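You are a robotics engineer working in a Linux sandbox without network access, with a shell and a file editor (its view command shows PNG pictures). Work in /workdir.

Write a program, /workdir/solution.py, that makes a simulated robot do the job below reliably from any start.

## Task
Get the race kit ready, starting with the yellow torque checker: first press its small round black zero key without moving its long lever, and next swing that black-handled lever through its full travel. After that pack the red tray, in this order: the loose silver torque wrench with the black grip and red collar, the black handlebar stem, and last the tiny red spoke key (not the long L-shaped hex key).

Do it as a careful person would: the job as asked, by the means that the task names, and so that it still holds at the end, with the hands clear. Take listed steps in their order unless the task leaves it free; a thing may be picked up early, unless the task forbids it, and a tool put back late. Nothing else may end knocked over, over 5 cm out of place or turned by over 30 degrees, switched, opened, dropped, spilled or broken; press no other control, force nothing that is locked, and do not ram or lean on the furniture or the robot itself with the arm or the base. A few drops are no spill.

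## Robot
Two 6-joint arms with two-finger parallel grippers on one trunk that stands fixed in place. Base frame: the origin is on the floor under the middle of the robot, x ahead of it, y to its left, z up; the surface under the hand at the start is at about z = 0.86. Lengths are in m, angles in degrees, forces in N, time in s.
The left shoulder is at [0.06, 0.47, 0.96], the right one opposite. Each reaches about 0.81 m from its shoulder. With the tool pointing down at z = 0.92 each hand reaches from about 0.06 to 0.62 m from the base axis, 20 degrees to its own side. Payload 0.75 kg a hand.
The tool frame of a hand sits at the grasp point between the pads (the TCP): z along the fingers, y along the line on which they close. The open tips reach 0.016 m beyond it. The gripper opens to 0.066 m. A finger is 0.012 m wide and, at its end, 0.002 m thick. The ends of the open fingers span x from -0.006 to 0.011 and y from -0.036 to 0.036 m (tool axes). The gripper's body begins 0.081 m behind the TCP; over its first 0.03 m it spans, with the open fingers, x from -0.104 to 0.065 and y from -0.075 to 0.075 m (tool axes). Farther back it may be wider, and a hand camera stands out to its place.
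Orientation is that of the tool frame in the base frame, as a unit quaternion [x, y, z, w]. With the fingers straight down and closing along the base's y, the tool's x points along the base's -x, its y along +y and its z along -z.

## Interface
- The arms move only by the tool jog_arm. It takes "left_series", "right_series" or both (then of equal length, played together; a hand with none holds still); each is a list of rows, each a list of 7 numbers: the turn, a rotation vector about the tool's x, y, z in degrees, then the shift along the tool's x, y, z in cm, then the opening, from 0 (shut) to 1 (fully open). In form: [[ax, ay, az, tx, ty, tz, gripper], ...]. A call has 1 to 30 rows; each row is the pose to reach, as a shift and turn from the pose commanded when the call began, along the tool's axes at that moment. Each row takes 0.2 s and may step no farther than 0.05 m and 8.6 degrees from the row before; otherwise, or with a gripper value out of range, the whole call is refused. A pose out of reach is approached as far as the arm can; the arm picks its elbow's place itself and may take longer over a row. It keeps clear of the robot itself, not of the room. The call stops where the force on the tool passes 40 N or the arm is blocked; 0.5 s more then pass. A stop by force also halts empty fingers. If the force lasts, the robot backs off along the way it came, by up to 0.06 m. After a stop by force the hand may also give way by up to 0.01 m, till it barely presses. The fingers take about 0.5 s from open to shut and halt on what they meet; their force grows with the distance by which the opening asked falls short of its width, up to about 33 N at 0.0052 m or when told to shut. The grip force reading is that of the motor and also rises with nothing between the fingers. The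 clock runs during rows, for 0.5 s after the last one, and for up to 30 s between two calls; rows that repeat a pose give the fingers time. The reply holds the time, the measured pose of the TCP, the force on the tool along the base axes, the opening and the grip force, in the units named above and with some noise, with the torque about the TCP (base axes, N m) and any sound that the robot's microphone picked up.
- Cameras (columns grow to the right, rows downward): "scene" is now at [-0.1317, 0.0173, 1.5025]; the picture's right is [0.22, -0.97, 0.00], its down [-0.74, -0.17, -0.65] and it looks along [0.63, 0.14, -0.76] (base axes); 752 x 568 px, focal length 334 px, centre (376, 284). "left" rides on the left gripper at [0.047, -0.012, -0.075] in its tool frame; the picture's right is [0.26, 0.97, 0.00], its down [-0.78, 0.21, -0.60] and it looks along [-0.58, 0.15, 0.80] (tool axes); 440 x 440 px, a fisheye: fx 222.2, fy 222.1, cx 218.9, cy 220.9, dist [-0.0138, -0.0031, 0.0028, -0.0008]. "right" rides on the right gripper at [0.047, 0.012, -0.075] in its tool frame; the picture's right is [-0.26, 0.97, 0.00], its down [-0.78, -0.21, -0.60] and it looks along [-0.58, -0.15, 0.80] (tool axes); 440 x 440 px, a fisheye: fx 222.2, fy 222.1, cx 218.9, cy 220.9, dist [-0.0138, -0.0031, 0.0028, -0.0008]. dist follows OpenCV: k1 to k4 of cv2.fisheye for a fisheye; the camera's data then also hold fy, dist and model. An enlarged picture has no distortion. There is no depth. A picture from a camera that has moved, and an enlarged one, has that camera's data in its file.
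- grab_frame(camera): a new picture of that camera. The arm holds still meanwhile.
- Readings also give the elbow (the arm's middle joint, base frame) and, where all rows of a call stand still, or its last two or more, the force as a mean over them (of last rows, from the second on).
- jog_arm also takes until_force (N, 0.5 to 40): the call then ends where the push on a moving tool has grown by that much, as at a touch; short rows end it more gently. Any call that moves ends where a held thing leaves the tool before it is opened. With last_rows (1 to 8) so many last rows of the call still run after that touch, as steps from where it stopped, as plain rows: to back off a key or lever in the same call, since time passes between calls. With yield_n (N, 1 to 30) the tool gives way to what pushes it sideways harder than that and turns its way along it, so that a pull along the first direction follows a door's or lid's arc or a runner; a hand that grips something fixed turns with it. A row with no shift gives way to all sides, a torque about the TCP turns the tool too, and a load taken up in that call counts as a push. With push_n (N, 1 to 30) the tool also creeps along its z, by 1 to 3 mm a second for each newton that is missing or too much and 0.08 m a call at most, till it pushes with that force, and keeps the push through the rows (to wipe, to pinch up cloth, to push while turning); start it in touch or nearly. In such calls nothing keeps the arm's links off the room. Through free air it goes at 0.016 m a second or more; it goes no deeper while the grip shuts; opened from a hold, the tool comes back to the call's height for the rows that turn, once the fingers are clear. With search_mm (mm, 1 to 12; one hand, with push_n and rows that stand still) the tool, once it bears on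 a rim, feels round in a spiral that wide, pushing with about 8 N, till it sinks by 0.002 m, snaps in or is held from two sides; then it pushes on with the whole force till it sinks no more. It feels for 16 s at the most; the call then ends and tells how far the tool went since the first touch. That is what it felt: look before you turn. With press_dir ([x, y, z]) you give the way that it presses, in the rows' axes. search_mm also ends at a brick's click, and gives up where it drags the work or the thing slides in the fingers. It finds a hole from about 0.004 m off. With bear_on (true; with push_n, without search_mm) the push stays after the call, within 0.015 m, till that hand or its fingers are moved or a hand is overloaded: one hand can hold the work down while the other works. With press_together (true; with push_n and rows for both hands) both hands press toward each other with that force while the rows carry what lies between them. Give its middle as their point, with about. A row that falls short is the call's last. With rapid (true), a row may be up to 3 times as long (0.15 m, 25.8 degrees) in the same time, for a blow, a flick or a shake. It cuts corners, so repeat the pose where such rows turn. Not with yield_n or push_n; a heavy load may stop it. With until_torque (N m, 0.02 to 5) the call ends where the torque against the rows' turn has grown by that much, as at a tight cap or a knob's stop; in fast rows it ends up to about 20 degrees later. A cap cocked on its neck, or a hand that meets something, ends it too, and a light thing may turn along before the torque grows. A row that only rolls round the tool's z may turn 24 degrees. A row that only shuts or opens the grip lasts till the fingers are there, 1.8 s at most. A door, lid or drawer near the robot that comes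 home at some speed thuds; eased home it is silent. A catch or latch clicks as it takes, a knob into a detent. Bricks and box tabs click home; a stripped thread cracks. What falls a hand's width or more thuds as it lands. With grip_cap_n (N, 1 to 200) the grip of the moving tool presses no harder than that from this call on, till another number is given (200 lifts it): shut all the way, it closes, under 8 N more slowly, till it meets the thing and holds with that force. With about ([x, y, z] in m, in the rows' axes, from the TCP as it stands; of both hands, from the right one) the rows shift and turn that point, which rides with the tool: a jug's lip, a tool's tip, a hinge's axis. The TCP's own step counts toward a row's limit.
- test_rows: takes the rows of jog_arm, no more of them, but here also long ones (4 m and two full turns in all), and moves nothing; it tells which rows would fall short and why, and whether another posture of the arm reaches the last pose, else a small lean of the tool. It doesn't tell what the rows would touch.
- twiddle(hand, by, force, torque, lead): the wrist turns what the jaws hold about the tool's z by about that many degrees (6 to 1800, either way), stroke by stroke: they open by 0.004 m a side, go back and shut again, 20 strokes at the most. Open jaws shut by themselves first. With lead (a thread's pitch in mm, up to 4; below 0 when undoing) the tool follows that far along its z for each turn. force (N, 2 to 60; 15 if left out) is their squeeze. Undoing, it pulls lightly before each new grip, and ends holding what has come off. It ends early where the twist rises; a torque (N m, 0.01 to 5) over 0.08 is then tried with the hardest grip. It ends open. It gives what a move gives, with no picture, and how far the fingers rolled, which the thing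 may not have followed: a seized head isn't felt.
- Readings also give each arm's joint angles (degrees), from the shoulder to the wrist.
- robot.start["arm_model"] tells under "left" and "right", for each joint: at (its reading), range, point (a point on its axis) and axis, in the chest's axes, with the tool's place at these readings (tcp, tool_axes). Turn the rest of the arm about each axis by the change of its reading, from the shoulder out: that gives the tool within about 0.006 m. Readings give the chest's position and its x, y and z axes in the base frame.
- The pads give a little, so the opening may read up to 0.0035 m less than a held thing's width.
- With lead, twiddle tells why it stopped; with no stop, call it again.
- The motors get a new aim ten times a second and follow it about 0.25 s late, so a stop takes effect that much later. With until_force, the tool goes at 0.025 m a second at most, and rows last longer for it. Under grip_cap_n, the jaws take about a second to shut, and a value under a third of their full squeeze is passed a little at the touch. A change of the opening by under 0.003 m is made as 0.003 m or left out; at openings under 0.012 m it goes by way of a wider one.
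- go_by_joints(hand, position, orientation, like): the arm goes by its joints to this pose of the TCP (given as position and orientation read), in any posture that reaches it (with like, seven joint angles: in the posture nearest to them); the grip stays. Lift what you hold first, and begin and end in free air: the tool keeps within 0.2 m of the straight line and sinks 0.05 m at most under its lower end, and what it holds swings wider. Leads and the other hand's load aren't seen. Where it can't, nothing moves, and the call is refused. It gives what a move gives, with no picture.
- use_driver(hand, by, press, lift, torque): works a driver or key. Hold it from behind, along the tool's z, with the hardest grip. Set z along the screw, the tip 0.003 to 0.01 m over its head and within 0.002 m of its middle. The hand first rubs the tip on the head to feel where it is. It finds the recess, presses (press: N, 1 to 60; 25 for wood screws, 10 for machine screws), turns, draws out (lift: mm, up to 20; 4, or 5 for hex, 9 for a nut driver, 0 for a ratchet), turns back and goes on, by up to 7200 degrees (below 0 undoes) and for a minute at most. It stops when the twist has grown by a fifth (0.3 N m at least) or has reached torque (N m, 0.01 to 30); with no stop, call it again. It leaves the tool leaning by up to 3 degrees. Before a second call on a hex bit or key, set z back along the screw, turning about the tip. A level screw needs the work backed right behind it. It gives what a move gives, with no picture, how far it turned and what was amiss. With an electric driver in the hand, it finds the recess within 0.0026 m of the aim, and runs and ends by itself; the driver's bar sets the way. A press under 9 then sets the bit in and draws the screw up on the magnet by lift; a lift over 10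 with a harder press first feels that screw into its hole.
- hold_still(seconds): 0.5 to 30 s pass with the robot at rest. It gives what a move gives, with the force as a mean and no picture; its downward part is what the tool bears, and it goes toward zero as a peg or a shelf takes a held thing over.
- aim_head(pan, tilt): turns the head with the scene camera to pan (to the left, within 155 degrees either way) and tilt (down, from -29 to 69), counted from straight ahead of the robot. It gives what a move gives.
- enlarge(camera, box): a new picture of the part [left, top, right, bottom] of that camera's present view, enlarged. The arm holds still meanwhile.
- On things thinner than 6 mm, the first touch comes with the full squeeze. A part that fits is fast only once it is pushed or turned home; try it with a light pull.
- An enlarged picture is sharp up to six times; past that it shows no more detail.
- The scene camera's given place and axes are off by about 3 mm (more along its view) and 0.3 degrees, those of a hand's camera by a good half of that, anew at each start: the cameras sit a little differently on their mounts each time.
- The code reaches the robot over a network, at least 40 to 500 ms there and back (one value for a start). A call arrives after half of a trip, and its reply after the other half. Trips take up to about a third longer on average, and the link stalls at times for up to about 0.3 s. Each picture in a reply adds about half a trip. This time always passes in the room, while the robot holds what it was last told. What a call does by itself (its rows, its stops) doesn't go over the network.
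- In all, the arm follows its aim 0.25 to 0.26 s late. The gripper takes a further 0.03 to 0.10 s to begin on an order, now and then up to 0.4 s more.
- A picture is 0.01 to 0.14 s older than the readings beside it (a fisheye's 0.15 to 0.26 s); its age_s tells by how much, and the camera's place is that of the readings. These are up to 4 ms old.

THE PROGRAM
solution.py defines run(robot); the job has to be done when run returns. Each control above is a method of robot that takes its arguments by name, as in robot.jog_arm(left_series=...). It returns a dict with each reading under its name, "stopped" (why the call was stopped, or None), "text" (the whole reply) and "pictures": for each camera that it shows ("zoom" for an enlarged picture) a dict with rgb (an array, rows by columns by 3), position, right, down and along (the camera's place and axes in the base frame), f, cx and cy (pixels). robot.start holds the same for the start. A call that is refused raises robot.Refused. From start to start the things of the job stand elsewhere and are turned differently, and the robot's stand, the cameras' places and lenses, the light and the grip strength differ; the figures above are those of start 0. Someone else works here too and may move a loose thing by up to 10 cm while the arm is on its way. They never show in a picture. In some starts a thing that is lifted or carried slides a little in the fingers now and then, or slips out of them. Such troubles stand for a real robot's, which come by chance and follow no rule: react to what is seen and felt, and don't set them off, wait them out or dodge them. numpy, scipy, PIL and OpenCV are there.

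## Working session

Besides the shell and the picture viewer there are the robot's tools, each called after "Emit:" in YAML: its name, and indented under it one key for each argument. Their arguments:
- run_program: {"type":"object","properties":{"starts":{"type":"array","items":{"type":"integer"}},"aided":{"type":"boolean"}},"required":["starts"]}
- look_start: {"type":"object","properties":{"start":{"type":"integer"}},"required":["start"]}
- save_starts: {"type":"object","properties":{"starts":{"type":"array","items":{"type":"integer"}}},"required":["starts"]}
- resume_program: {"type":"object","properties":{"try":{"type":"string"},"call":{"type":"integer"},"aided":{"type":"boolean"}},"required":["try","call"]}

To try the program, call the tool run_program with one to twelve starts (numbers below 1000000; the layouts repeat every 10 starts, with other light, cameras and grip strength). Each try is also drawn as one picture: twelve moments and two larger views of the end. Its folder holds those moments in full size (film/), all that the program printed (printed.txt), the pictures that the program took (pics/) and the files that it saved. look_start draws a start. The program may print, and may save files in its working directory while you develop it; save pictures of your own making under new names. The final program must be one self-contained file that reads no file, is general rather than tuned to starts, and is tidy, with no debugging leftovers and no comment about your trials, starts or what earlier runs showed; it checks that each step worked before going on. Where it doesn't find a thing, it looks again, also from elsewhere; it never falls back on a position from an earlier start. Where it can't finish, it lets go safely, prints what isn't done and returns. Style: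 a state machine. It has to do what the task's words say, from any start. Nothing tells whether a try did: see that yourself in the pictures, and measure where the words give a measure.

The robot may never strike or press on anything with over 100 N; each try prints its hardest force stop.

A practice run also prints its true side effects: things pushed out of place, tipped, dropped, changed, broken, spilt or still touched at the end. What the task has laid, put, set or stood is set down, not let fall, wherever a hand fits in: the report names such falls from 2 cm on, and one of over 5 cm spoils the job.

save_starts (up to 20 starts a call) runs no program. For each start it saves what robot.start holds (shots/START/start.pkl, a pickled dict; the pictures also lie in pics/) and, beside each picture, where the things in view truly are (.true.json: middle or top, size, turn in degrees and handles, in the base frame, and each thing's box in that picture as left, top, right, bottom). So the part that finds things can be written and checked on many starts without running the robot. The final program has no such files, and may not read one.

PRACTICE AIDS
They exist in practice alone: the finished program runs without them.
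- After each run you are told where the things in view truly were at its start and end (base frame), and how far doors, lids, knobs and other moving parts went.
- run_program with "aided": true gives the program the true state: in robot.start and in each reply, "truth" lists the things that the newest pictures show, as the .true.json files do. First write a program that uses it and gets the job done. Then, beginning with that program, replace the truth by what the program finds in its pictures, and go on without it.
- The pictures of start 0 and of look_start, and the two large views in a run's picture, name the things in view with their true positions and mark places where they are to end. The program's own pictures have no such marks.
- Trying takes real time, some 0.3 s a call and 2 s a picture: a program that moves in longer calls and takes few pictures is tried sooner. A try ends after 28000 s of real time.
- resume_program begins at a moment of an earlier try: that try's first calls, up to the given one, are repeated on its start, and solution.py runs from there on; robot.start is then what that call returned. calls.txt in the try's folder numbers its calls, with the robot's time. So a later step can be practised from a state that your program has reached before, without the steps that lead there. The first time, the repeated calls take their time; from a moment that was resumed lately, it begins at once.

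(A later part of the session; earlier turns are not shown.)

```bash
cd /workdir; cat src/10_geometry.py src/20_camera.py
```

```text
from enum import Enum, auto
from types import SimpleNamespace

import cv2
import numpy as np
from scipy.spatial.transform import Rotation

BENCH = 0.86
HANDS = ("right", "left")
UP = np.array([0.0, 0.0, 1.0])
rad = np.radians


class Trouble(Exception):
    """A step did not work out; the state machine looks again and decides anew."""


# ---------------------------------------------------------------- geometry

def rot(vector):
    return Rotation.from_rotvec(vector).as_matrix()


def rotvec(matrix):
    return Rotation.from_matrix(matrix).as_rotvec()


def about(axis, angle):
    """Rotation matrices about coordinate axis 0, 1 or 2 for any array of angles."""
    angle = np.asarray(angle, float)
    i, j = (axis + 1) % 3, (axis + 2) % 3
    out = np.zeros(angle.shape + (3, 3))
    out[..., axis, axis] = 1
    out[..., i, i] = out[..., j, j] = np.cos(angle)
    out[..., j, i] = np.sin(angle)
    out[..., i, j] = -np.sin(angle)
    return out


def frame(position, axes=np.eye(3)):
    """Homogeneous poses from positions and rotation matrices."""
    position = np.asarray(position, float)
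    shape = np.broadcast_shapes(position.shape[:-1], axes.shape[:-2])
    out = np.zeros(shape + (4, 4))
    out[..., :3, :3], out[..., :3, 3], out[..., 3, 3] = axes, position, 1
    return out


def lying(x, y, yaw, z=BENCH):
    return frame(np.stack(np.broadcast_arrays(x, y, z), -1), about(2, yaw))


def inverse(pose):
    back = np.swapaxes(pose[..., :3, :3], -1, -2)
    return frame(-(back @ pose[..., :3, 3:])[..., 0], back)


def apply(pose, points):
    return np.asarray(points, float) @ np.swapaxes(pose[..., :3, :3], -1, -2) + pose[..., None, :3, 3]


def spot(pose, point):
    return pose[..., :3, :3] @ np.asarray(point, float) + pose[..., :3, 3]


def shifted(pose, shift):
    out = pose.copy()
    out[..., :3, 3] += shift
    return out


def nudged(pose, change):
    """The pose after a shift and a turn about its own origin, both in base axes."""
    return frame(pose[:3, 3] + change[:3], rot(change[3:]) @ pose[:3, :3])


def offset(pose, other):
    """The change that nudges one pose into the other."""
    return np.r_[other[:3, 3] - pose[:3, 3], rotvec(other[:3, :3] @ pose[:3, :3].T)]


def heading(pose):
    return np.arctan2(pose[..., 1, 0], pose[..., 0, 0])


def wrapped(angle, period=2 * np.pi):
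    return (angle + period / 2) % period - period / 2


def pointing_down(yaw, pitch=0.0, roll=0.0):
    """Tool axes with the fingers down. The hand camera trails behind the heading yaw;
    pitch swings the tips ahead and roll swings them to the left."""
    return about(2, yaw) @ about(0, roll) @ about(1, -np.asarray(pitch)) @ np.diag([-1.0, 1.0, -1.0])


def straight(start, end, step=0.03, turn=rad(6)):
    """Evenly spaced poses after start, up to and including end."""
    change = offset(start, end)
    count = int(np.ceil(max(np.linalg.norm(change[:3]) / step, np.linalg.norm(change[3:]) / turn, 1)))
    return [nudged(start, change * (i + 1) / count) for i in range(count)]


class Linkage:
    """Closed-form kinematics of one arm: base, shoulder and elbow joints and a ball wrist."""

    TOOL = about(1, -np.pi / 2) @ np.diag([-1.0, 1.0, -1.0])

    def __init__(self, model, chest):
        shoulder, elbow, wrist = (np.array(model["point"][i]) for i in (1, 3, 5))
        self.shoulder = shoulder + chest
        self.upper = np.linalg.norm(elbow - shoulder)
        self.fore = np.linalg.norm(wrist - elbow)
        self.hand = np.linalg.norm(np.array(model["tcp"]) - wrist)
        self.limits = rad([model["range"][i][1] for i in (4, 5, 6)])

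    def joints(self, pose):
        """Joint angles for tool poses, and how far the arm is from being stretched."""
        wrist = pose[..., :3, 3] - self.hand * pose[..., :3, 2] - self.shoulder
        out, span = np.hypot(wrist[..., 0], wrist[..., 1]), np.linalg.norm(wrist, axis=-1)
        base, dip = np.arctan2(wrist[..., 1], wrist[..., 0]), np.arctan2(-wrist[..., 2], out)
        a, b = self.upper, self.fore
        upper = dip - np.arccos(np.clip((a * a + span * span - b * b) / (2 * a * span), -1, 1))
        fore = dip + np.arccos(np.clip((b * b + span * span - a * a) / (2 * b * span), -1, 1))
        w = about(1, -fore) @ about(2, -base) @ pose[..., :3, :3] @ self.TOOL.T
        angles = np.stack([base, upper, fore - upper, np.arctan2(w[..., 1, 0], -w[..., 2, 0]),
                           np.arccos(np.clip(w[..., 0, 0], -1, 1)), np.arctan2(w[..., 0, 1], w[..., 0, 2])], -1)
        return angles, a + b - span

    def chain(self, angles):
        """The tool pose for joint angles, with a point on each joint's axis and that axis."""
        base = about(2, angles[..., 0])
        upper, fore = base @ about(1, angles[..., 1]), base @ about(1, angles[..., 1] + angles[..., 2])
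        rolled = fore @ about(0, angles[..., 3])
        axes = rolled @ about(1, angles[..., 4]) @ about(0, angles[..., 5]) @ self.TOOL
        elbow = self.shoulder + self.upper * upper[..., 0]
        wrist = elbow + self.fore * fore[..., 0]
        shoulder = np.broadcast_to(self.shoulder, elbow.shape)
        return (frame(wrist + self.hand * axes[..., 2], axes),
                np.stack([shoulder, shoulder, elbow, wrist, wrist, wrist], -2),
                np.stack([base[..., 2], base[..., 1], base[..., 1], fore[..., 0], rolled[..., 1], axes[..., 2]], -2))

    def spare(self, pose):
        """How far tool poses are from full stretch; negative where a joint comes near its limit."""
        angles, spare = self.joints(pose)
        wrist = np.abs(angles[..., 3:])
        free = ((wrist < self.limits - rad([95, 3, 12])).all(-1) & (wrist[..., 1] > rad(20))
                & (spare < 0.40) & (np.abs(angles[..., 0]) < rad(100)))
        return np.where(free, spare, -1.0)

    def within_reach(self, pose, spare=0.003):
        """Tool poses drawn in towards the shoulder, at their height, as far as the reach demands."""
        wrist = pose[..., :3, 3] - self.hand * pose[..., :3, 2] - self.shoulder
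        most = np.sqrt((self.upper + self.fore - spare) ** 2 - wrist[..., 2] ** 2)
        excess = np.maximum(1 - most / np.hypot(wrist[..., 0], wrist[..., 1]), 0)
        return shifted(pose, -excess[..., None] * wrist * [1, 1, 0])

    def arc(self, start, end, rise=0.0):
        """Close-set poses between two tool poses that keep the joints within range, arched by rise.
        The arm swings about its base mostly while it is drawn in."""
        (first, spare_first), (last, spare_last) = self.joints(start), self.joints(end)
        share = np.linspace(0, 1, 161)
        shares = np.tile(share[:, None], 6)
        shares[:, 0] += np.clip((spare_first - spare_last) / 0.05, -1, 1) * share * (1 - share)
        path = self.chain(first + shares * (last - first))[0]
        arch = np.minimum(1, 5 * np.minimum(share, 1 - share))
        path[:, 2, 3] = start[2, 3] + share * (end[2, 3] - start[2, 3]) + rise * arch
        return self.within_reach(path, np.minimum(spare_first + share * (spare_last - spare_first) + 0.03 * arch, 0.035))


def paced(path, step, turn=rad(6)):
    """Rows picked from a close-set path, with a gentle start and end."""
    moves = np.linalg.norm(np.diff(path[:, :3, 3], axis=0), axis=1)
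    turns = np.linalg.norm(rotvec(path[1:, :3, :3] @ np.swapaxes(path[:-1, :3, :3], 1, 2)), axis=1)
    effort = np.r_[0, np.cumsum(np.maximum(moves / step, turns / turn))]
    count = int(np.ceil(effort[-1]))
    marks = (np.arange(count) + 0.5) * effort[-1] / max(count, 1)
    return list(path[np.searchsorted(effort, marks)]) + [path[-1]]


# ---------------------------------------------------------------- pictures and the bench map

GRID_ORIGIN = np.array([0.12, -0.62])
GRID_SIZE = (700, 1240)
CELL = 0.001


class Camera:
    """A picture together with the lens and the pose it was taken from."""

    def __init__(self, picture):
        self.rgb = picture["rgb"]
        u, _, vt = np.linalg.svd(np.array([picture["right"], picture["down"], picture["along"]], float).T)
        self.pose = frame(picture["position"], u @ vt)
        self.focal = np.array([picture["f"], picture.get("fy", picture["f"])])
        self.centre = np.array([picture["cx"], picture["cy"]])
        self.fisheye = picture["dist"] if picture.get("model") == "fisheye" else None

    @property
    def eye(self):
        return self.pose[:3, 3]

    def project(self, points):
        local = (np.asarray(points, float) - self.eye) @ self.pose[:3, :3]
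        if self.fisheye is None:
            scale = 1 / np.maximum(local[..., 2], 1e-6)
        else:
            aside = np.maximum(np.hypot(local[..., 0], local[..., 1]), 1e-9)
            angle = np.arctan2(aside, local[..., 2])
            scale = angle * np.polyval(np.r_[self.fisheye[::-1], 1], angle * angle) / aside
        return local[..., :2] * scale[..., None] * self.focal + self.centre

    def sample(self, layers, points):
        """The values of picture-sized layers where a grid of points appears."""
        pixels = np.clip(self.project(points), -9, 9999).astype(np.float32)
        return [cv2.remap(layer, pixels, None, cv2.INTER_LINEAR) for layer in layers]


def grid_points(rows=slice(None), columns=slice(None)):
    x, y = (GRID_ORIGIN[k] + CELL * np.arange(GRID_SIZE[k])[part] for k, part in enumerate((rows, columns)))
    return np.stack(np.broadcast_arrays(x[:, None], y[None, :], BENCH), -1)


def blur(layer, sigma):
    return cv2.GaussianBlur(layer, (0, 0), sigma)


def square(size):
    return np.ones((size, size), np.uint8)


def tints(rgb):
    """Log ratios of red to green and of green to blue, and log brightness."""
    level = np.log(blur(rgb.astype(np.float32), 0.8) + 6)
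    return level[..., 0] - level[..., 1], level[..., 1] - level[..., 2], level.mean(-1)


def flat_layers(rgb):
    """Log brightness of a picture and its masks of bare wood and of cloth."""
    warm, yellow, light = tints(rgb)
    wood = (warm > 0.17) & (warm < 0.56) & (yellow > 0.22) & (yellow < 0.78)
    lit = wood & (light > 3.9)
    wood &= light > (np.median(light[lit]) if lit.any() else 4.6) - 0.75
    cloth = (warm < -0.2) & (yellow < -0.2) & (light > 3.6)
    masks = [cv2.erode(cv2.morphologyEx(m.astype(np.uint8), cv2.MORPH_CLOSE, square(3)), square(3))
             for m in (wood, cloth)]
    return [np.log(rgb.astype(np.float32) @ np.float32([0.35, 0.45, 0.2]) + 6)] + [m.astype(np.float32) for m in masks]


def grain(light, masks):
    """The fine texture inside each mask at unit contrast, and how far it can be trusted."""
    texture, trust = np.zeros_like(light), np.zeros_like(light)
    for mask in masks:
        mask = cv2.erode(mask.astype(np.uint8), square(3)).astype(np.float32)
        if mask.sum() < 200:
            continue

        def mean(layer, sigma):
            return blur(layer * mask, sigma) / (blur(mask, sigma) + 1e-4)

        fine = mean(light, 1.3) - mean(light, 5)
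        fine -= mean(fine, 5)
        contrast = np.sqrt(mean(np.minimum(fine * fine, 0.04 ** 2), 12) + 0.003 ** 2)
        weight = np.clip((blur(mask, 2.5) - 0.55) / 0.35, 0, 1) * mask
        texture += 2.5 * np.tanh(fine / contrast / 2.5) * weight
        trust += weight
    return texture, trust


def drift(points, eye, pivot):
    """How many cells the bench points seen by a camera move per unit nudge of it about a pivot."""
    rays = points - eye
    flat = np.zeros(points.shape[:-1] + (2, 3))
    flat[..., 0, 0] = flat[..., 1, 1] = 1
    flat[..., 2] = -rays[..., :2] / rays[..., 2:]
    return np.concatenate([flat, np.cross((points - pivot)[..., None, :], flat)], -1) / CELL


class GrainMap:
    """The grain of the bench top as the head camera sees it. Matching a hand camera's picture
    against it tells where that hand truly is, in the same frame as the things on the bench."""

    PATCH = 32

    def __init__(self, cameras):
        self.points = grid_points()
        layers = [flat_layers(camera.rgb) for camera in cameras]
        cloth = sum(c.sample(each[2:], self.points)[0] for c, each in zip(cameras, layers)) > 0.5
        self.cloth = cv2.dilate(cloth.astype(np.uint8), square(7)) > 0
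        self.points[..., 2] += 0.002 * self.cloth
        self.bare = self.cloth.copy()
        self.texture, self.trust = np.zeros((2,) + GRID_SIZE, np.float32)
        for camera, each in zip(cameras, layers):
            light, wood, cloth = camera.sample(each, self.points)
            texture, trust = grain(light, [wood > 0.95, cloth > 0.95])
            self.bare |= wood > 0.5
            better = trust > self.trust + 0.05
            self.texture[better], self.trust[better] = texture[better], trust[better]

    def locate(self, camera, tool, free, spread):
        """Refine a guess of the tool pose that a hand camera rides on, given the guess's standard
        deviations. Returns the pose and the information matrix of the match, or None."""
        mount, guess = inverse(tool) @ camera.pose, tool
        light, wood, cloth = flat_layers(camera.rgb)
        layers = [light, wood * free, cloth * free]
        half = int(min(0.3, 0.1 + camera.eye[2] - BENCH) / CELL)
        middle = ((camera.eye[:2] - GRID_ORIGIN) / CELL).astype(int)
        window = tuple(slice(max(m - half, 0), min(m + half, size)) for m, size in zip(middle, GRID_SIZE))
        points, known, known_trust = self.points[window], self.texture[window], self.trust[window]

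        def seen_from(pose):
            camera.pose = pose @ mount
            light, wood, cloth = camera.sample(layers, points)
            sharp = ((points - camera.eye) ** 2).sum(-1) / (camera.eye[2] - BENCH) / camera.focal[0] < 0.0028
            return grain(light, [(wood > 0.95) & sharp, (cloth > 0.95) & sharp])

        for share, reach, draws in ((1.0, 45, 60000), (0.3, 12, 3000)) if spread[3] > rad(1) else ((1.0, 15, 6000),):
            change = self._search(*seen_from(tool), window, camera.eye, tool[:3, 3], spread * share, reach, draws)
            if change is None:
                return None
            tool = nudged(tool, change)
        for _ in range(6):
            texture, trust = seen_from(tool)
            used = (trust > 0.8) & (known_trust > 0.8)
            used[::2] = used[:, ::2] = False
            if used.sum() < 1000:
                return None
            down, across = np.gradient((texture + known) / 2)
            flow = drift(points[used], camera.eye, tool[:3, 3])
            slopes = down[used, None] * flow[:, 0] + across[used, None] * flow[:, 1]
            misfit = (texture - known)[used]
            likeness = blur(texture * known, 8) / (np.sqrt(blur(texture ** 2, 8) * blur(known ** 2, 8)) + 1e-3)
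            weighted = slopes * (np.clip(likeness[used], 0.05, 1) ** 2 / (1 + misfit ** 2) / 10)[:, None]
            information = weighted.T @ slopes
            tool = nudged(tool, 1.3 * np.linalg.solve(information + np.diag(1 / spread ** 2),
                                                      weighted.T @ misfit - offset(guess, tool) / spread ** 2))
        if np.corrcoef(texture[used], known[used])[0, 1] < 0.55:
            return None
        return tool, information

    def _search(self, texture, trust, window, eye, pivot, spread, reach, draws):
        """The nudge that best suits the correlation surfaces of all patches at once."""
        size, known, points = self.PATCH, np.pad(self.texture, reach), self.points[window]
        surfaces, middles = [], []
        for i in range(0, texture.shape[0] - size, size):
            for j in range(0, texture.shape[1] - size, size):
                patch = np.s_[i:i + size, j:j + size]
                if trust[patch].mean() > 0.25:
                    around = known[window[0].start + i:, window[1].start + j:][:size + 2 * reach, :size + 2 * reach]
                    surfaces.append(np.pad(cv2.matchTemplate(around, texture[patch], cv2.TM_CCORR), 1))
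                    middles.append(np.tensordot(trust[patch], points[patch], 2) / trust[patch].sum())
        if len(surfaces) < 4:
            return None
        flow = drift(np.array(middles), eye, pivot).reshape(-1, 6).astype(np.float32)
        broad = np.array([cv2.dilate(s, np.ones((3, 5), np.uint8)) for s in surfaces])
        width = 2 * reach + 3
        first = np.arange(len(surfaces)) * width * width

        def score(changes, stack):
            cells = np.clip((changes.astype(np.float32) @ flow.T + reach + 1.5).astype(np.int32), 0, width - 1)
            return (stack.ravel()[first + cells[:, 0::2] * width + cells[:, 1::2]].sum(1)
                    - 30 * ((changes / spread) ** 2).sum(1))

        random = np.random.default_rng(0)
        changes = random.standard_normal((draws, 6)) * spread
        changes = changes[np.argsort(-score(changes, broad))[:150]]
        stride = np.linalg.cholesky(np.linalg.inv(flow.T @ flow / len(surfaces) / 9 + np.diag(1 / spread ** 2)))
        for k, scale in enumerate((1, 1, 0.7, 0.7, 0.5, 0.5, 0.3, 0.3, 0.2)):
            tries = changes[:, None] + scale * random.standard_normal((len(changes), 30, 6)) @ stride.T
            tries[:, 0] = changes
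            scores = score(tries.reshape(-1, 6), broad if k < 3 else np.array(surfaces)).reshape(-1, 30)
            changes = tries[np.arange(len(changes)), scores.argmax(1)]
        return changes[scores.max(1).argmax()]
```

```bash
cd /workdir; cat src/30_things.py
```

```text
# ---------------------------------------------------------------- the things and how they are found

RED, BLACK, STEEL, YELLOW, ANY = range(5)


class Part:
    """A convex piece of a thing: a box, or a rod along its own z."""

    def __init__(self, colour, pose, half, is_rod):
        self.colour, self.pose, self.half, self.is_rod = colour, pose, np.array(half), is_rod
        if is_rod:
            ring = np.linspace(0, 2 * np.pi, 20, endpoint=False)
            unit = [(np.cos(a), np.sin(a), z) for z in (-1, 1) for a in ring]
        else:
            unit = [(x, y, z) for z in (-1, 1) for x in (-1, 1) for y in (-1, 1)]
        self.corners = apply(pose, np.array(unit) * self.half)

    def distance(self, points):
        """Signed distance of points given in the thing's frame."""
        local = np.abs((points - self.pose[:3, 3]) @ self.pose[:3, :3])
        beyond = local - self.half
        if self.is_rod:
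            beyond = np.stack([np.hypot(local[..., 0], local[..., 1]) - self.half[0], beyond[..., 2]], -1)
        return np.linalg.norm(np.maximum(beyond, 0), axis=-1) + np.minimum(beyond.max(-1), 0)

    def outline(self):
        """A sparse set of points on the surface, for clearance checks."""
        low, high = np.split(self.corners, 2)
        every = max(len(low) // 8, 1)
        shares = np.linspace(0, 1, int(np.ceil(self.half[2] / 0.015)) + 1)
        return np.vstack([(low + share * (high - low))[::every] for share in shares])


def box(colour, low, high):
    """Sizes of parts are given in mm."""
    low, high = np.array(low) / 1000, np.array(high) / 1000
    return Part(colour, frame((low + high) / 2), (high - low) / 2, False)


def rod(colour, start, end, radius):
    start, end = np.array(start) / 1000, np.array(end) / 1000
    length = np.linalg.norm(end - start)
    axes = Rotation.align_vectors([end - start], [UP])[0].as_matrix()
    return Part(colour, frame((start + end) / 2, axes), (radius / 1000, radius / 1000, length / 2), True)


class Shape:
    """The parts of a thing in its own frame, whose origin lies on what the thing rests on."""

    def __init__(self, name, parts):
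        self.name, self.parts = name, parts
        self.colours = {part.colour for part in parts} - {ANY}
        self.corners = np.vstack([part.corners for part in parts])
        self.outline = np.vstack([part.outline() for part in parts])
        self.middle = (self.corners.min(0) + self.corners.max(0)) / 2
        self.radius = np.linalg.norm((self.corners - self.middle)[:, :2], axis=1).max()

    def distance(self, points):
        return np.min([part.distance(points) for part in self.parts], 0)


ZERO_KEY = Shape("zero key", [rod(BLACK, (-55, -38, 60), (-55, -38, 70), 10.5)])
CHECKER = Shape("torque checker", [
    box(BLACK, (-115, -80, 0), (35, 80, 8)), box(YELLOW, (-94, -60, 8), (20, 60, 59)),
    box(ANY, (-79, -14, 59), (-50, 55, 60)), rod(ANY, (0, 0, 60), (0, 0, 94), 13.5),
    rod(ANY, (-55, -38, 59), (-55, -38, 61), 15)])
LEVER = Shape("lever", [rod(STEEL, (0, -13, 85), (0, -150, 85), 7.5), rod(BLACK, (0, -150, 85), (0, -250, 85), 12)])
CHECKER_AT_REST = Shape("torque checker", CHECKER.parts + ZERO_KEY.parts + LEVER.parts)
TRAY = Shape("red tray", [
    box(RED, (-150, -110, 0), (150, 110, 4)),
    box(RED, (-150, -110, 0), (150, -106, 50)), box(RED, (-150, 106, 0), (150, 110, 50)),
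    box(RED, (-150, -110, 0), (-146, 110, 50)), box(RED, (146, -110, 0), (150, 110, 50))])
WRENCH = Shape("torque wrench", [
    rod(BLACK, (-129, 0, 12.5), (-40, 0, 12.5), 12.5), rod(RED, (-40, 0, 12.5), (-22, 0, 12.5), 11),
    rod(STEEL, (-22, 0, 12.5), (100, 0, 12.5), 7.5), rod(STEEL, (113.5, 0, 0), (113.5, 0, 23), 15.5)])
STEM = Shape("stem", [
    rod(BLACK, (-56.5, 0, 0), (-56.5, 0, 40), 18), rod(BLACK, (-45, 0, 20), (45, 0, 20), 16),
    rod(BLACK, (52, -22, 20), (52, 22, 20), 20)])
SPOKE_KEY = Shape("spoke key", [rod(RED, (0, 0, 0), (0, 0, 12), 19)])


FINGER_TIP = 0.017
FINGER_MIDDLE = 0.002
FULL_GAP = 0.066
CAMERA_SEAT = np.array([0.047, 0.0, -0.075])


class Gripper:
    """The hand's convex pieces in the tool frame, for a given gap between the fingers."""

    def __init__(self, gap):
        half = gap * 500
        pieces = []
        for side in (1, -1):
            tip, wide, root = ([(2 + sx * x, side * (half + y), z) for sx, y in ((1, a), (1, b), (-1, b), (-1, a))]
                               for x, a, b, z in ((8, 0, 2, 17), (29, 6, 27, -50), (22, 7, 28, -74)))
            pieces += [(tip, wide, 12), (wide, root, 3)]
        for (x0, x1), (y0, y1), (z0, z1) in (((-20, 23), (-77, 77), (-72, -100)), ((-38, 32), (-77, 77), (-95, -108)),
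                                             ((23, 66), (-25, 25), (-70, -97)), ((-105, -35), (-25, 25), (-98, -140)),
                                             ((-30, 30), (-30, 30), (-108, -220))):
            ends = [[(x0, y, z0), (x1, y, z0), (x1, y, z1), (x0, y, z1)] for y in (y0, y1)]
            pieces.append((*ends, 14 if z0 == -72 else 4))
        self.parts = [SimpleNamespace(colour=ANY, corners=np.array(a + b) / 1000) for a, b, _ in pieces]
        self.clouds = [np.linspace(a, b, count).reshape(-1, 3) / 1000 for a, b, count in pieces]
        backs = [(cloud[1::4] + cloud[2::4]) / 2 for cloud in self.clouds[:4]]
        self.outline, self.body = np.vstack(self.clouds + backs), np.vstack(self.clouds[4:8])

    def leaves_free(self, camera, tool):
        """Mask of the part of its own camera's picture that the hand does not cover."""
        covered = np.zeros(camera.rgb.shape[:2], np.uint8)
        for cloud in self.clouds[:5]:
            rings = apply(tool, cloud).reshape(-1, 4, 3)
            points = np.linspace(rings, np.roll(rings, 1, axis=1), 5).reshape(-1, 3)
            for piece in np.array_split(points[np.argsort(points @ tool[:3, 1])], 3 if cloud is self.clouds[4] else 1):
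                cv2.fillConvexPoly(covered, cv2.convexHull(camera.project(piece).astype(np.int32)), 1)
        rows, columns = np.indices(covered.shape)
        inside = np.hypot(columns - camera.centre[0], rows - camera.centre[1]) < camera.focal[0] * 1.02
        return (inside & (cv2.dilate(covered, square(9)) == 0)).astype(np.float32)


def colour_layers(rgb):
    """For each colour, +1 where a pixel shows it and -1 where it does not."""
    def above(value, level, width):
        return np.clip((value - level) / width + 0.5, 0, 1)

    warm, yellow, light = tints(rgb)
    wood = (warm > 0.2) & (warm < 0.5) & (yellow > 0.28) & (yellow < 0.7) & (light > 3.9)
    light = light - (np.median(light[wood]) if wood.mean() > 0.03 else 4.6)
    red = above(warm - 0.5 * np.maximum(yellow - 0.4, 0), 0.85, 0.3) * above(light, -1.1, 0.3)
    plain = above(-np.maximum(np.abs(warm - 0.05), 0.8 * np.abs(yellow - 0.06)), -0.2, 0.1)
    dark = above(-light, 0.7, 0.3) * above(-warm, -0.6, 0.2)
    gold = above(yellow, 0.9, 0.3) * (1 - red)
    black = np.maximum(dark, 0.5 * plain)
    steel = np.maximum(plain * (1 - 0.5 * dark), 0.5 * dark)
    return 2 * np.stack([red, black, steel, gold], -1).astype(np.float32) - 1


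class Sight:
    """What is seen from one eye: one picture, or several enlargements."""

    def __init__(self, cameras, free=None):
        self.cameras, self.eye = cameras, cameras[0].eye
        self.colours = [colour_layers(camera.rgb) for camera in cameras]
        self.free = [np.ones(c.rgb.shape[:2], np.float32) if free is None else free for c in cameras]

    def sample(self, layers, points):
        """One layer per camera merged at a grid of points, and the mask of the points in view."""
        merged, seen = 0, np.zeros(points.shape[:2], bool)
        for camera, layer, free in zip(self.cameras, layers, self.free):
            values, inside = camera.sample([layer, free], points)
            new = (inside > 0.99) & ~seen
            merged, seen = merged + values * (new[..., None] if values.ndim == 3 else new), seen | new
        return merged, seen


class View:
    """A sight laid out on a level plane, with what other known things hide or account for blanked."""

    def __init__(self, sight, middle, half, cell, others):
        self.eye, self.cell = sight.eye, cell
        self.origin = np.array(middle) - np.r_[np.broadcast_to(half, 2), 0]
        x, y = (np.arange(0, 2 * h, cell) for h in np.broadcast_to(half, 2))
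        self.points = self.origin + np.stack(np.broadcast_arrays(x[:, None], y[None, :], 0.0), -1)
        colours, self.open = sight.sample(sight.colours, self.points)
        self.gains = [np.ascontiguousarray(colours[..., k]) for k in range(4)]
        for shape, pose in others:
            for part in shape.parts:
                corners = apply(pose, part.corners)
                like = self.mask(corners, 0.0015)
                for gain in self.gains if part.colour == ANY else [self.gains[part.colour]]:
                    gain[like] = np.minimum(gain[like], 0)
                if corners[:, 2].max() > middle[2] + 0.002:
                    corners[:, 2] = np.maximum(corners[:, 2], middle[2])
                    self.open &= ~self.mask(corners, 0.001)
        for gain in self.gains:
            gain[~self.open] = 0

    def cells(self, points):
        """Where points appear, as columns and rows in sixteenths of a cell."""
        rays = points - self.eye
        flat = self.eye[:2] + rays[:, :2] * ((self.origin[2] - self.eye[2]) / np.minimum(rays[:, 2:], -0.01))
        return np.round((flat - self.origin[:2])[:, ::-1] / self.cell * 16).astype(np.int32)

    def mask(self, corners, grow=0.0):
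        out = np.zeros(self.open.shape, np.uint8)
        cv2.fillConvexPoly(out, cv2.convexHull(self.cells(corners)), 1, shift=4)
        return cv2.dilate(out, square(2 * int(round(grow / self.cell)) + 1)) > 0

    def paint(self, shape, pose):
        """The thing's colours as they would appear, counted from 1."""
        out = np.zeros(self.open.shape, np.uint8)
        cells = self.cells(apply(pose, shape.corners))
        ends = np.cumsum([len(part.corners) for part in shape.parts])
        for part, end in zip(shape.parts, ends):
            cv2.fillConvexPoly(out, cv2.convexHull(cells[end - len(part.corners):end]), part.colour + 1, shift=4)
        return out

    def gain(self, shape, pose):
        painted = self.paint(shape, pose)
        return sum(float(self.gains[c][painted == c + 1].sum()) for c in shape.colours)

    def quality(self, shape, pose):
        """How well the thing's colours fill its outline and end there (1 at best), and the share in view."""
        painted = self.paint(shape, pose)
        fills, spills = [], []
        for colour in shape.colours:
            inside, gain = painted == colour + 1, self.gains[colour]
            rim = cv2.dilate(inside.astype(np.uint8), square(2 * int(0.007 / self.cell) + 1)) > 0
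            rim &= cv2.dilate(painted, square(2 * int(0.002 / self.cell) + 1)) == 0
            if (inside & self.open).sum() * self.cell ** 2 > 0.00006:
                fills.append((gain[inside & self.open].mean() + 1) / 2)
                spills.append((gain[rim] > 0.3).mean() if rim.any() else 0)
        if not fills:
            return 0.0, 0.0
        return (np.mean(fills) + min(fills)) / 2 - np.mean(spills), self.open[painted > 0].mean()


def climb(score, count, step=4.0, least=0.3):
    """Pattern search for the best of count values, starting from zeros."""
    units = np.eye(count)
    moves = [s * u for u in units for s in (1, -1)]
    pairs = [s * units[i] + t * units[j] for i in range(count) for j in range(i) for s in (0.7, -0.7) for t in (0.7, -0.7)]
    values = np.zeros(count)
    best = score(values)
    while step >= least:
        for choices in (moves, pairs):
            before = best
            for move in choices:
                while (trial := score(values + step * move)) > best:
                    values, best = values + step * move, trial
            if best > before:
                break
        else:
            step /= 2
    return values


def fit(shape, pose, sights, others, freedom=(0, 1, 5), pivot=None, step=4.0):
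    """Adjust a thing's pose to what is seen. freedom names the shifts (0 to 2) and turns (3 to 5)
    allowed, along the axes of pivot. Returns the pose, its quality and the share of the thing in view."""
    middle = spot(pose, shape.middle)
    pivot = frame(middle) if pivot is None else pivot
    cell = float(np.clip(shape.radius / 110, 0.0004, 0.0012))
    views = [View(sight, middle, 1.15 * shape.radius + 0.03, cell, others) for sight in sights]
    units = np.eye(6)[list(freedom)] * np.r_[[0.001] * 3, [0.0015 / shape.radius] * 3]
    relative = inverse(pivot) @ pose

    def placed(values):
        change = values @ units
        return pivot @ frame(change[:3], rot(change[3:])) @ relative

    def score(values):
        trial = placed(values)
        return sum(view.gain(shape, trial) for view in views) - 1e-6 / cell ** 2 * (values ** 2).sum() / 4

    pose = placed(climb(score, len(freedom), step))
    quality, share = np.array([view.quality(shape, pose) for view in views]).T
    return pose, quality @ share / (share.sum() + 1e-9), share.max()


def find(shape, sight, others, low, high, floor=BENCH):
    """The best match of a thing lying within a rectangle of the bench: pose, quality and share in view."""
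    cell = float(np.clip(shape.radius / 25, 0.002, 0.006))
    middle = np.r_[(np.array(low) + high) / 2, floor + shape.middle[2]]
    half = (np.array(high) - low) / 2
    view = View(sight, middle, half + shape.radius, cell, others)
    stencil = View(sight, middle, cell * np.ceil((shape.radius + 0.04) / cell), cell, [])
    anchor = (int(round((middle[0] - stencil.origin[0]) / cell)),) * 2
    best, best_yaw = np.full(view.open.shape, -np.inf, np.float32), np.zeros(view.open.shape)
    for yaw in np.linspace(0, 2 * np.pi, 60, endpoint=False) if len(shape.parts) > 1 else [0.0]:
        turned = about(2, yaw)
        painted = stencil.paint(shape, frame(middle - turned @ shape.middle, turned))
        rim = (cv2.dilate(painted, square(7)) > 0) & (cv2.dilate(painted, square(3)) == 0)
        score = 0
        for colour in shape.colours:
            inside = painted == colour + 1
            near = rim & (cv2.dilate(inside.astype(np.uint8), square(7)) > 0)
            kernel = inside / max(inside.sum(), 1) - 0.5 * near / max(near.sum(), 1)
            score = score + cv2.filter2D(view.gains[colour], -1, kernel.astype(np.float32), anchor=anchor)
        best_yaw[score > best] = yaw
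        best = np.maximum(best, score)
    best[(np.abs(view.points[..., :2] - middle[:2]) > half).any(-1)] = -np.inf
    results = []
    for _ in range(3):
        at = np.unravel_index(best.argmax(), best.shape)
        for yaw in (best_yaw[at], best_yaw[at] + np.pi) if shape is STEM else (best_yaw[at],):
            turned = about(2, yaw)
            results.append(fit(shape, frame(view.points[at] - turned @ shape.middle, turned), [sight], others))
        if merit(max(results, key=merit)) > 0.8:
            break
        best[np.linalg.norm(view.points - view.points[at], axis=-1) < 0.04] = -np.inf
    return max(results, key=merit)


def merit(match):
    """The quality of a match, lowered where little of the thing is in view."""
    _, quality, share = match
    return quality * min(1.0, share / 0.45)
```

```bash
cd /workdir; cat src/40_plan.py src/50_arm.py
```

```text
# ---------------------------------------------------------------- planning

HOVER = 0.075
TRAY_FLOOR = 0.004
TIP_GAP = 0.0025
BEHIND_CHECKER = Shape("back of the bench", [box(ANY, (105, -100, 0), (300, 600, 40)), box(ANY, (165, -100, 0), (300, 600, 200))])
FAR_CORNERS = Shape("far corners", [box(ANY, (470, 450, 80), (800, 700, 300)), box(ANY, (470, -700, 80), (800, -450, 300))])


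class Item(SimpleNamespace):
    """How a thing is handled: where along it (holds) and how high the pads take it, its width there,
    the jaw openings for taking and leaving it, how deep a bite is wanted and needed, and which
    headings and rolls of the hand suit it."""


ITEMS = [
    Item(shape=WRENCH, holds=(0.0, 0.01, -0.008, 0.02), height=0.0125, width=0.015, openings=(0.046, 0.034),
         release=0.034, bite=(0.008, 0.004), yaws=(0, 180), rolls=range(-20, 21, 4), roll_scale=14),
    Item(shape=STEM, holds=(0.004, -0.004, -0.012, 0.012, 0.018), height=0.020, width=0.032, openings=(0.058, 0.049, 0.043),
         release=0.048, bite=(0.010, 0.004), yaws=(0, 180), rolls=range(-36, 37, 4), roll_scale=22),
    Item(shape=SPOKE_KEY, holds=(0.0,), height=0.009, width=0.038, openings=(0.060, 0.050),
         release=0.052, bite=(0.005, 0.001), yaws=range(0, 360, 15), rolls=(0, 3, -3), roll_scale=3),
]


def cells_of(points):
    cells = np.round((points[..., :2] - GRID_ORIGIN) / CELL).astype(int)
    return np.clip(cells[..., 0], 0, GRID_SIZE[0] - 1), np.clip(cells[..., 1], 0, GRID_SIZE[1] - 1)


def over_tray(tray, points, margin=0.0):
    local = (points - tray[:3, 3]) @ tray[:3, :3]
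    return (np.abs(local[..., :2]) < TRAY.parts[0].half[:2] - margin).all(-1)


class Space:
    """How much room there is around the known things, what lies underneath, and where the bench is bare."""

    STEP = 0.0025
    FAR = 0.045
    CORNER = np.r_[GRID_ORIGIN, BENCH]

    def __init__(self, things, grain_map, eye):
        self.things, self.tray = things, dict(things).get(TRAY)
        self.room = np.full(np.round(np.r_[np.array(GRID_SIZE) * CELL, 0.17] / self.STEP).astype(int), self.FAR, np.float16)
        kept_clear = [(BEHIND_CHECKER, dict(things)[CHECKER_AT_REST]), (FAR_CORNERS, lying(0, 0, 0))]
        for shape, pose in things + kept_clear:
            for part in shape.parts[shape is TRAY:]:
                self._carve(part, pose)
        self.floors = np.where(grain_map.cloth, BENCH + 0.003, BENCH)
        if self.tray is not None:
            self.floors[over_tray(self.tray, grain_map.points)] = BENCH + TRAY_FLOOR
        self.grain_map, self.eye = grain_map, eye

    def _carve(self, part, pose):
        corners = (apply(pose, part.corners) - self.CORNER) / self.STEP
        low = np.clip(corners.min(0) - self.FAR / self.STEP, 0, self.room.shape).astype(int)
        high = np.clip(corners.max(0) + self.FAR / self.STEP + 1, 0, self.room.shape).astype(int)
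        block = tuple(slice(a, b) for a, b in zip(low, high))
        points = np.moveaxis(np.mgrid[block], 0, -1) * self.STEP + self.CORNER
        self.room[block] = np.minimum(self.room[block], part.distance((points - pose[:3, 3]) @ pose[:3, :3]))

    def clearance(self, points):
        cells = np.clip(((points - self.CORNER) / self.STEP + 0.5).astype(np.int32), 0, np.array(self.room.shape) - 1)
        return self.room[cells[..., 0], cells[..., 1], cells[..., 2]].astype(float)

    def floor(self, points):
        return self.floors[cells_of(points)]

    def swept(self, poses, outline, ways):
        """The least clearance of an outline carried from each pose along its way out."""
        points = apply(poses, outline)
        return np.min([self.clearance(points + share * ways[..., None, :]).min(-1) for share in (0, 0.2, 0.45, 0.7, 1)], 0)

    def elbow_room(self, shapes):
        """Distance over the bench to anything that is not bare, counting the given things as gone."""
        bare = self.grain_map.bare.astype(np.uint8)
        for shape, pose in shapes:
            for part in shape.parts:
                rays = apply(pose, part.corners) - self.eye
                flat = self.eye + rays * (BENCH - self.eye[2]) / rays[:, 2:]
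                hull = cv2.convexHull(np.stack(cells_of(flat)[::-1], -1).astype(np.int32))
                cv2.fillConvexPoly(bare, hull, 1)
                cv2.polylines(bare, [hull], True, 1, 14)
        bare = cv2.morphologyEx(bare, cv2.MORPH_CLOSE, square(9))
        front = np.argmax(bare[:, 320:920].mean(1) > 0.4)
        bare[:front + 30] = 0
        return cv2.distanceTransform(bare, cv2.DIST_L2, 3) * CELL


def shortfall(value, wanted, scale, least):
    """The cost of having less of something than wanted; infinite below the least that will do."""
    return np.where(value < least, np.inf, (np.maximum(wanted - value, 0) / scale) ** 2)


def stretch_cost(spare):
    return shortfall(spare, 0.06, 0.03, 0.006)


def tightness_cost(clearance):
    return shortfall(clearance, 0.013, 0.005, 0.0012) + shortfall(clearance, 0.006, 0.0015, 0)


def combinations(*choices):
    return [grid.ravel() for grid in np.meshgrid(*(np.array(list(c), float) for c in choices), indexing="ij")]


def grasps(item, pose, arm, space):
    """The ways for one arm to take a thing: tool poses, ways in and out, jaw openings and costs."""
    yaw, pitch, roll, hold, opening = combinations(item.yaws, range(-44, 45, 4), item.rolls, item.holds, item.openings)
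    axes = pose[:3, :3] @ pointing_down(rad(yaw), rad(pitch), rad(roll))
    point = apply(pose, np.stack(np.broadcast_arrays(hold, 0, item.height), -1))
    floor = np.max([space.floor(point + side * axes[..., 1] * opening[:, None] / 2) for side in (1, 0, -1)], 0)
    dip = 0.007 * np.abs(axes[:, 2, 0]) + (opening / 2 + 0.002) * np.abs(axes[:, 2, 1])
    bite = np.minimum((point[:, 2] - dip - floor - TIP_GAP) / -axes[:, 2, 2], FINGER_TIP)
    tools = frame(point - FINGER_MIDDLE * axes[..., 0] + (bite - FINGER_TIP)[:, None] * axes[..., 2], axes)
    ways_in = HOVER * axes[..., 2] / axes[:, 2:, 2]
    cost = ((pitch / 25) ** 2 + 0.2 * (pitch < 0) + (roll / item.roll_scale) ** 2 + ((hold - item.holds[0]) / 0.014) ** 2
            + (item.openings[0] - opening) / 0.007 + shortfall(bite, item.bite[0], 0.003, item.bite[1])
            + stretch_cost(np.minimum(arm.linkage.spare(tools), arm.linkage.spare(shifted(tools, ways_in)) + 0.004)))
    for gap in item.openings:
        some, hand = np.isfinite(cost) & (opening == gap), Gripper(gap)
        if some.any():
            body = apply(tools[some], hand.body)
            cost[some] += tightness_cost(np.min([space.swept(tools[some], hand.outline, ways_in[some]),
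                                                 item.shape.distance(apply(inverse(pose), body)).min(-1) - 0.004,
                                                 body[..., 2].min(-1) - BENCH - 0.008], 0))
    best = np.argsort(cost)[:min(np.isfinite(cost).sum(), 900)]
    tools, ways_in, along = tools[best], ways_in[best], pose[:3, 0]
    ways_out = np.array([HOVER * UP + 0 * ways_in, HOVER * UP + np.outer(ways_in @ along, along), (HOVER * UP + ways_in) / 2, ways_in])
    leaving = np.array([0.4 * k + shortfall(arm.linkage.spare(shifted(tools, ways)), 0.025, 0.012, -0.004)
                        + tightness_cost(np.minimum(space.swept(tools, Gripper(item.width).outline, ways),
                                                    space.swept(pose, item.shape.outline, ways) + 0.003) + 0.006)
                        for k, ways in enumerate(ways_out)]).reshape(len(ways_out), -1)
    return SimpleNamespace(tools=tools, ways_in=ways_in, ways_out=ways_out[leaving.argmin(0), np.arange(len(best))],
                           openings=opening[best], costs=cost[best] + leaving.min(0))


def tray_spots(item, space, later):
    """Poses of a thing on the tray's floor and their costs. With things still to come, the corner
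    that the far arm can reach is left free."""
    turns = (0, 3, -3, 180, 183, 177) if item.shape is WRENCH else range(0, 360, 15)
    step = 0.008 if item.shape is WRENCH else 0.016
    x, y, yaw = combinations(np.arange(-8, 9) * step, np.arange(-11, 12) * step, turns)
    poses = space.tray @ lying(x, y, rad(yaw), TRAY_FLOOR)
    poses = poses[over_tray(space.tray, apply(poses, item.shape.outline), 0.006).all(-1)]
    room = space.swept(poses, item.shape.outline, HOVER * UP)
    cost = shortfall(room, 0.024, 0.007, 0.004)
    if later:
        distance = np.linalg.norm(poses[:, :2, 3] - [0.06, -0.47 * np.sign(space.tray[1, 3])], axis=1)
        cost += (distance.max() - distance) / 0.08
    return poses[np.isfinite(cost)], cost[np.isfinite(cost)]


def bench_spots(item, pose, space, taker):
    """Poses on the bare bench where a thing can be left for the other arm, and their costs."""
    x, y, yaw = combinations(np.arange(0.22, 0.56, 0.015), np.arange(-0.24, 0.25, 0.015), range(0, 360, 15))
    poses = lying(x, y, rad(yaw))
    points = apply(poses, item.shape.outline)
    room = space.elbow_room([(item.shape, pose)])[cells_of(points)].min(-1)
    keep = room > 0.004
    poses, points, room = poses[keep], points[keep], room[keep]
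    floors = space.floor(points)
    poses[:, 2, 3] = floors.mean(-1)
    cost = shortfall(room, 0.02, 0.012, 0) + 0.5 * (floors.mean(-1) > BENCH + 0.001)
    if item.shape is SPOKE_KEY:
        cost += 2 * (np.ptp(floors, axis=-1) > 0)
    yaw, pitch = combinations(item.yaws[:2] if len(item.yaws) == 2 else (0,), range(0, 36, 7))
    tools = poses[:, None] @ frame([0, 0, item.height + 0.008], pointing_down(rad(yaw), rad(pitch)))
    onward = (pitch / 25) ** 2 + stretch_cost(taker.linkage.spare(shifted(tools, HOVER * UP)))
    chosen = tools[np.arange(len(poses)), onward.argmin(1)]
    cost += onward.min(1) + tightness_cost(space.swept(chosen, Gripper(item.openings[0]).outline, HOVER * UP))
    return poses[np.isfinite(cost)], cost[np.isfinite(cost)]


def best_setting(item, arm, grips, grip_costs, spots, spot_costs, space):
    """The cheapest pairing of a grip (tool pose in the thing's frame) with a spot: cost and both indices."""
    linkage, best = arm.linkage, (np.inf, 0, 0)
    if not len(grips) or not len(spots):
        return best
    wrists = apply(spots, grips[:, :3, 3] - linkage.hand * grips[:, :3, 2]) + HOVER * UP - linkage.shoulder
    bound = (spot_costs[:, None] + grip_costs
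             + stretch_cost(linkage.upper + linkage.fore - np.linalg.norm(wrists, axis=-1))).ravel()
    order = np.argsort(bound)[:min(np.isfinite(bound).sum(), 12000)]
    outline = Gripper(item.release).outline
    for batch in np.array_split(order, max(len(order) // 400, 1)):
        if not len(batch) or bound[batch[0]] >= best[0]:
            break
        spot_index, grip_index = np.divmod(batch, len(grips))
        tools = spots[spot_index] @ grips[grip_index]
        usable = (linkage.spare(tools) > 0) & (linkage.spare(shifted(tools, HOVER * UP)) > 0)
        cost = np.where(usable, bound[batch], np.inf) + tightness_cost(space.swept(tools, outline, HOVER * UP) - 0.003)
        k = cost.argmin()
        best = min(best, (cost[k], grip_index[k], spot_index[k]))
    return best


def plan_move(item, pose, arms, space, later, relay_cost=3.0):
    """The cheapest way to bring a thing to the tray, or to a spot from where the other arm can."""
    in_tray, plans = tray_spots(item, space, later), []
    options = {arm: grasps(item, pose, arm, space) for arm in arms}

    def consider(arm, spots, extra, relay):
        each = options[arm]
        cost, grip, place = best_setting(item, arm, inverse(pose) @ each.tools, each.costs, *spots, space)
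        if np.isfinite(cost):
            plans.append(SimpleNamespace(cost=cost + extra, arm=arm, relay=relay, tool=each.tools[grip], lies=pose,
                                         way_in=each.ways_in[grip], way_out=each.ways_out[grip],
                                         opening=each.openings[grip], goal=spots[0][place]))

    for arm in arms:
        consider(arm, in_tray, 0.0, False)
    taker = max(arms, key=lambda arm: arm.side * space.tray[1, 3])
    giver = next(arm for arm in arms if arm is not taker)
    if len(in_tray[0]) and min([plan.cost for plan in plans], default=np.inf) > relay_cost + in_tray[1].min():
        consider(giver, bench_spots(item, pose, space, taker), relay_cost + in_tray[1].min(), True)
    return min(plans, key=lambda plan: plan.cost, default=None)


def route(linkage, start, end, outline, space):
    """The lowest arc between two tool poses on which an outline keeps clear, even where the arm sags."""
    choices = []
    for rise in (0.0, 0.015, 0.03, 0.045, 0.06, 0.08, 0.11):
        path = linkage.arc(start, end, rise)
        points = apply(path[::2], outline)
        away = np.minimum(*(np.linalg.norm(points - points[k], axis=-1).max(-1) for k in (0, -1)))
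        points[..., 2] -= np.minimum(away / 3, 0.015)[:, None]
        room = np.minimum(space.clearance(points), points[..., 2] - BENCH - 0.03).min(-1)
        lack = np.max(np.minimum(0.016, min(room[0], room[-1]) - 0.003 + away / 4) - room)
        choices.append((max(lack, 0), rise, path))
        if lack <= 0:
            break
    return min(choices, key=lambda choice: choice[:2])[2]


# ---------------------------------------------------------------- arms

class Calibration:
    """Kalman estimate of what parts an arm's readings from the truth: joint offsets, the place of
    the map and the seat of the hand camera."""

    PRIOR = np.r_[rad([1, 1, 1, 2, 2, 4]), [0.005] * 3, rad([0.4] * 3), 0.0012, 0.0012, 0.0015, rad([0.25] * 3)]
    SCATTER = np.r_[[0.0007] * 3, rad([0.2] * 3)]

    def __init__(self, linkage):
        self.linkage = linkage
        self.state = np.zeros(18)
        self.covariance = np.diag(self.PRIOR ** 2)
        self.views = 0

    def _effects(self, read):
        """How each unknown nudges the pose of the tool, as the hand camera would tell it."""
        _, points, axes = self.linkage.chain(self.linkage.joints(read)[0])
        tcp, tool, none = read[:3, 3], read[:3, :3], np.zeros((3, 3))
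        return np.block([[np.cross(axes, tcp - points).T, np.eye(3), np.cross(np.eye(3), tcp - [0.4, 0, BENCH]).T,
                          tool, np.cross(tool.T, -tool @ CAMERA_SEAT).T],
                         [axes.T, none, np.eye(3), none, tool]])

    def true(self, read):
        return nudged(read, self._effects(read)[:, :12] @ self.state[:12])

    def read(self, true):
        """The reading at which the tool truly has this pose."""
        read = true
        for _ in range(3):
            read = nudged(read, offset(self.true(read), true))
        return read

    def place(self, camera, read, free, grain_map):
        """Learn from a hand camera's picture, and give it its true pose. Tells whether it matched the map."""
        effects, mount = self._effects(read), inverse(read) @ camera.pose
        expected = effects @ self.covariance @ effects.T + np.diag(self.SCATTER ** 2)
        guess = nudged(read, effects @ self.state)
        camera.pose = guess @ mount
        found = grain_map.locate(camera, guess, free, np.sqrt(np.diag(expected)) * (2.5 if self.views else 1.0))
        matched = False
        if found:
            surprise = offset(guess, found[0])
            weight = np.linalg.inv(expected + np.linalg.inv(found[1] + 1e-3 * np.eye(6)))
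            matched = surprise @ weight @ surprise < 60
        if matched:
            gain = self.covariance @ effects.T @ weight
            self.state = self.state + gain @ surprise
            self.covariance = self.covariance - gain @ effects @ self.covariance
            self.views += 1
        camera.pose = nudged(read, effects @ self.state) @ mount
        return matched


class Arm:
    """One arm, moved in true poses. Its soft joints sag and stick, so commands lead the wanted pose:
    by what the arm now trails, and by each joint's dead band in the way that it is to turn."""

    SAG = np.array([0, 0, 0.008, 0, 0, 0])
    DEAD_BAND = rad([0.18, 0.9, 0.35, 0, 0, 0])

    def __init__(self, robot, hand):
        self.robot, self.hand, self.reply = robot, hand, robot.start
        self.linkage = Linkage(robot.start["arm_model"][hand], np.array(robot.start["chest position"]))
        self.calibration = Calibration(self.linkage)
        self.side = 1 if hand == "left" else -1
        self.command, self.slack = self.read, np.zeros(6)
        self.opening = 1.0

    @property
    def read(self):
        axes = Rotation.from_quat(self.reply[self.hand + "_orientation"]).as_matrix()
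        return frame(self.reply[self.hand + "_position"], axes)

    @property
    def pose(self):
        return self.calibration.true(self.read)

    @property
    def gap(self):
        return self.reply[self.hand + "_finger_gap"]

    @property
    def force(self):
        return np.array(self.reply[self.hand + "_ft_force"])

    def _play(self, commands):
        """Run through commanded poses. Tells whether the last one was reached without a stop."""
        commands = self.linkage.within_reach(np.array(commands))
        for first in range(0, len(commands), 30):
            part = commands[first:first + 30]
            rows = [[*np.degrees(rotvec(step[:3, :3])), *(100 * step[:3, 3]), self.opening]
                    for step in inverse(self.command) @ part]
            self.reply = self.robot.jog_arm(**{self.hand + "_series": np.round(rows, 4).tolist()})
            for turn in np.diff(self.linkage.joints(np.array([self.command, *part]))[0], axis=0):
                self.slack = np.clip(self.slack + turn, -self.DEAD_BAND, self.DEAD_BAND)
            self.command = part[-1]
            lag = offset(self.read, self.command)
            if (self.reply["stopped"] or any("out of reach" in key for key in self.reply)
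                    or np.linalg.norm(lag[:3]) > 0.07 or np.linalg.norm(lag[3:]) > rad(12)):
                self.command, self.slack = self.read, np.zeros(6)
                return False
        return True

    def _turned(self, pose, turns):
        return self.linkage.chain(self.linkage.joints(pose)[0] + turns)[0]

    def follow(self, path, relax=False):
        """Run through true poses. With relax, any lead that built up against a contact is let go."""
        lead = offset(self.read, self._turned(self.command, -self.slack))
        slack, angles, commands = self.slack, self.linkage.joints(self.read)[0], []
        for pose in path:
            read = self.calibration.read(pose)
            before, angles = angles, self.linkage.joints(read)[0]
            slack = np.clip(slack + 6 * (angles - before), -self.DEAD_BAND, self.DEAD_BAND)
            lead = (lead + self.SAG) / 2 if relax else lead
            command = self._turned(self.linkage.within_reach(nudged(read, lead)), slack)
            commands += straight(commands[-1] if commands else self.command, command, 0.047, rad(8.2))
        return self._play(commands)

    def move(self, goal, relax=False):
        """Go straight to a pose."""
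        return self.follow(straight(self.pose, goal, 0.012, rad(4)), relax)

    def settle(self, goal, within=0.002, tries=4):
        """Go straight to a pose and close in on it. Returns the distance left."""
        for _ in range(tries):
            error = offset(self.pose, goal)
            if np.linalg.norm(error[:3]) < within and np.linalg.norm(error[3:]) < rad(2):
                break
            self.move(goal)
        return np.linalg.norm(offset(self.pose, goal)[:3])

    def grip(self, gap):
        self.opening = float(np.clip(gap / FULL_GAP, 0, 1))
        return self._play([self.command] * 4)

    def rest(self, seconds=0.5):
        self.reply = self.robot.hold_still(seconds=seconds)

    def look(self, grain_map):
        """What the hand camera sees past the fingers, from its true pose."""
        self.rest()
        camera = Camera(self.robot.grab_frame(camera=self.hand)["pictures"][self.hand])
        free = Gripper(self.gap).leaves_free(camera, self.read)
        self.calibration.place(camera, self.read, free, grain_map)
        return Sight([camera], free)
```

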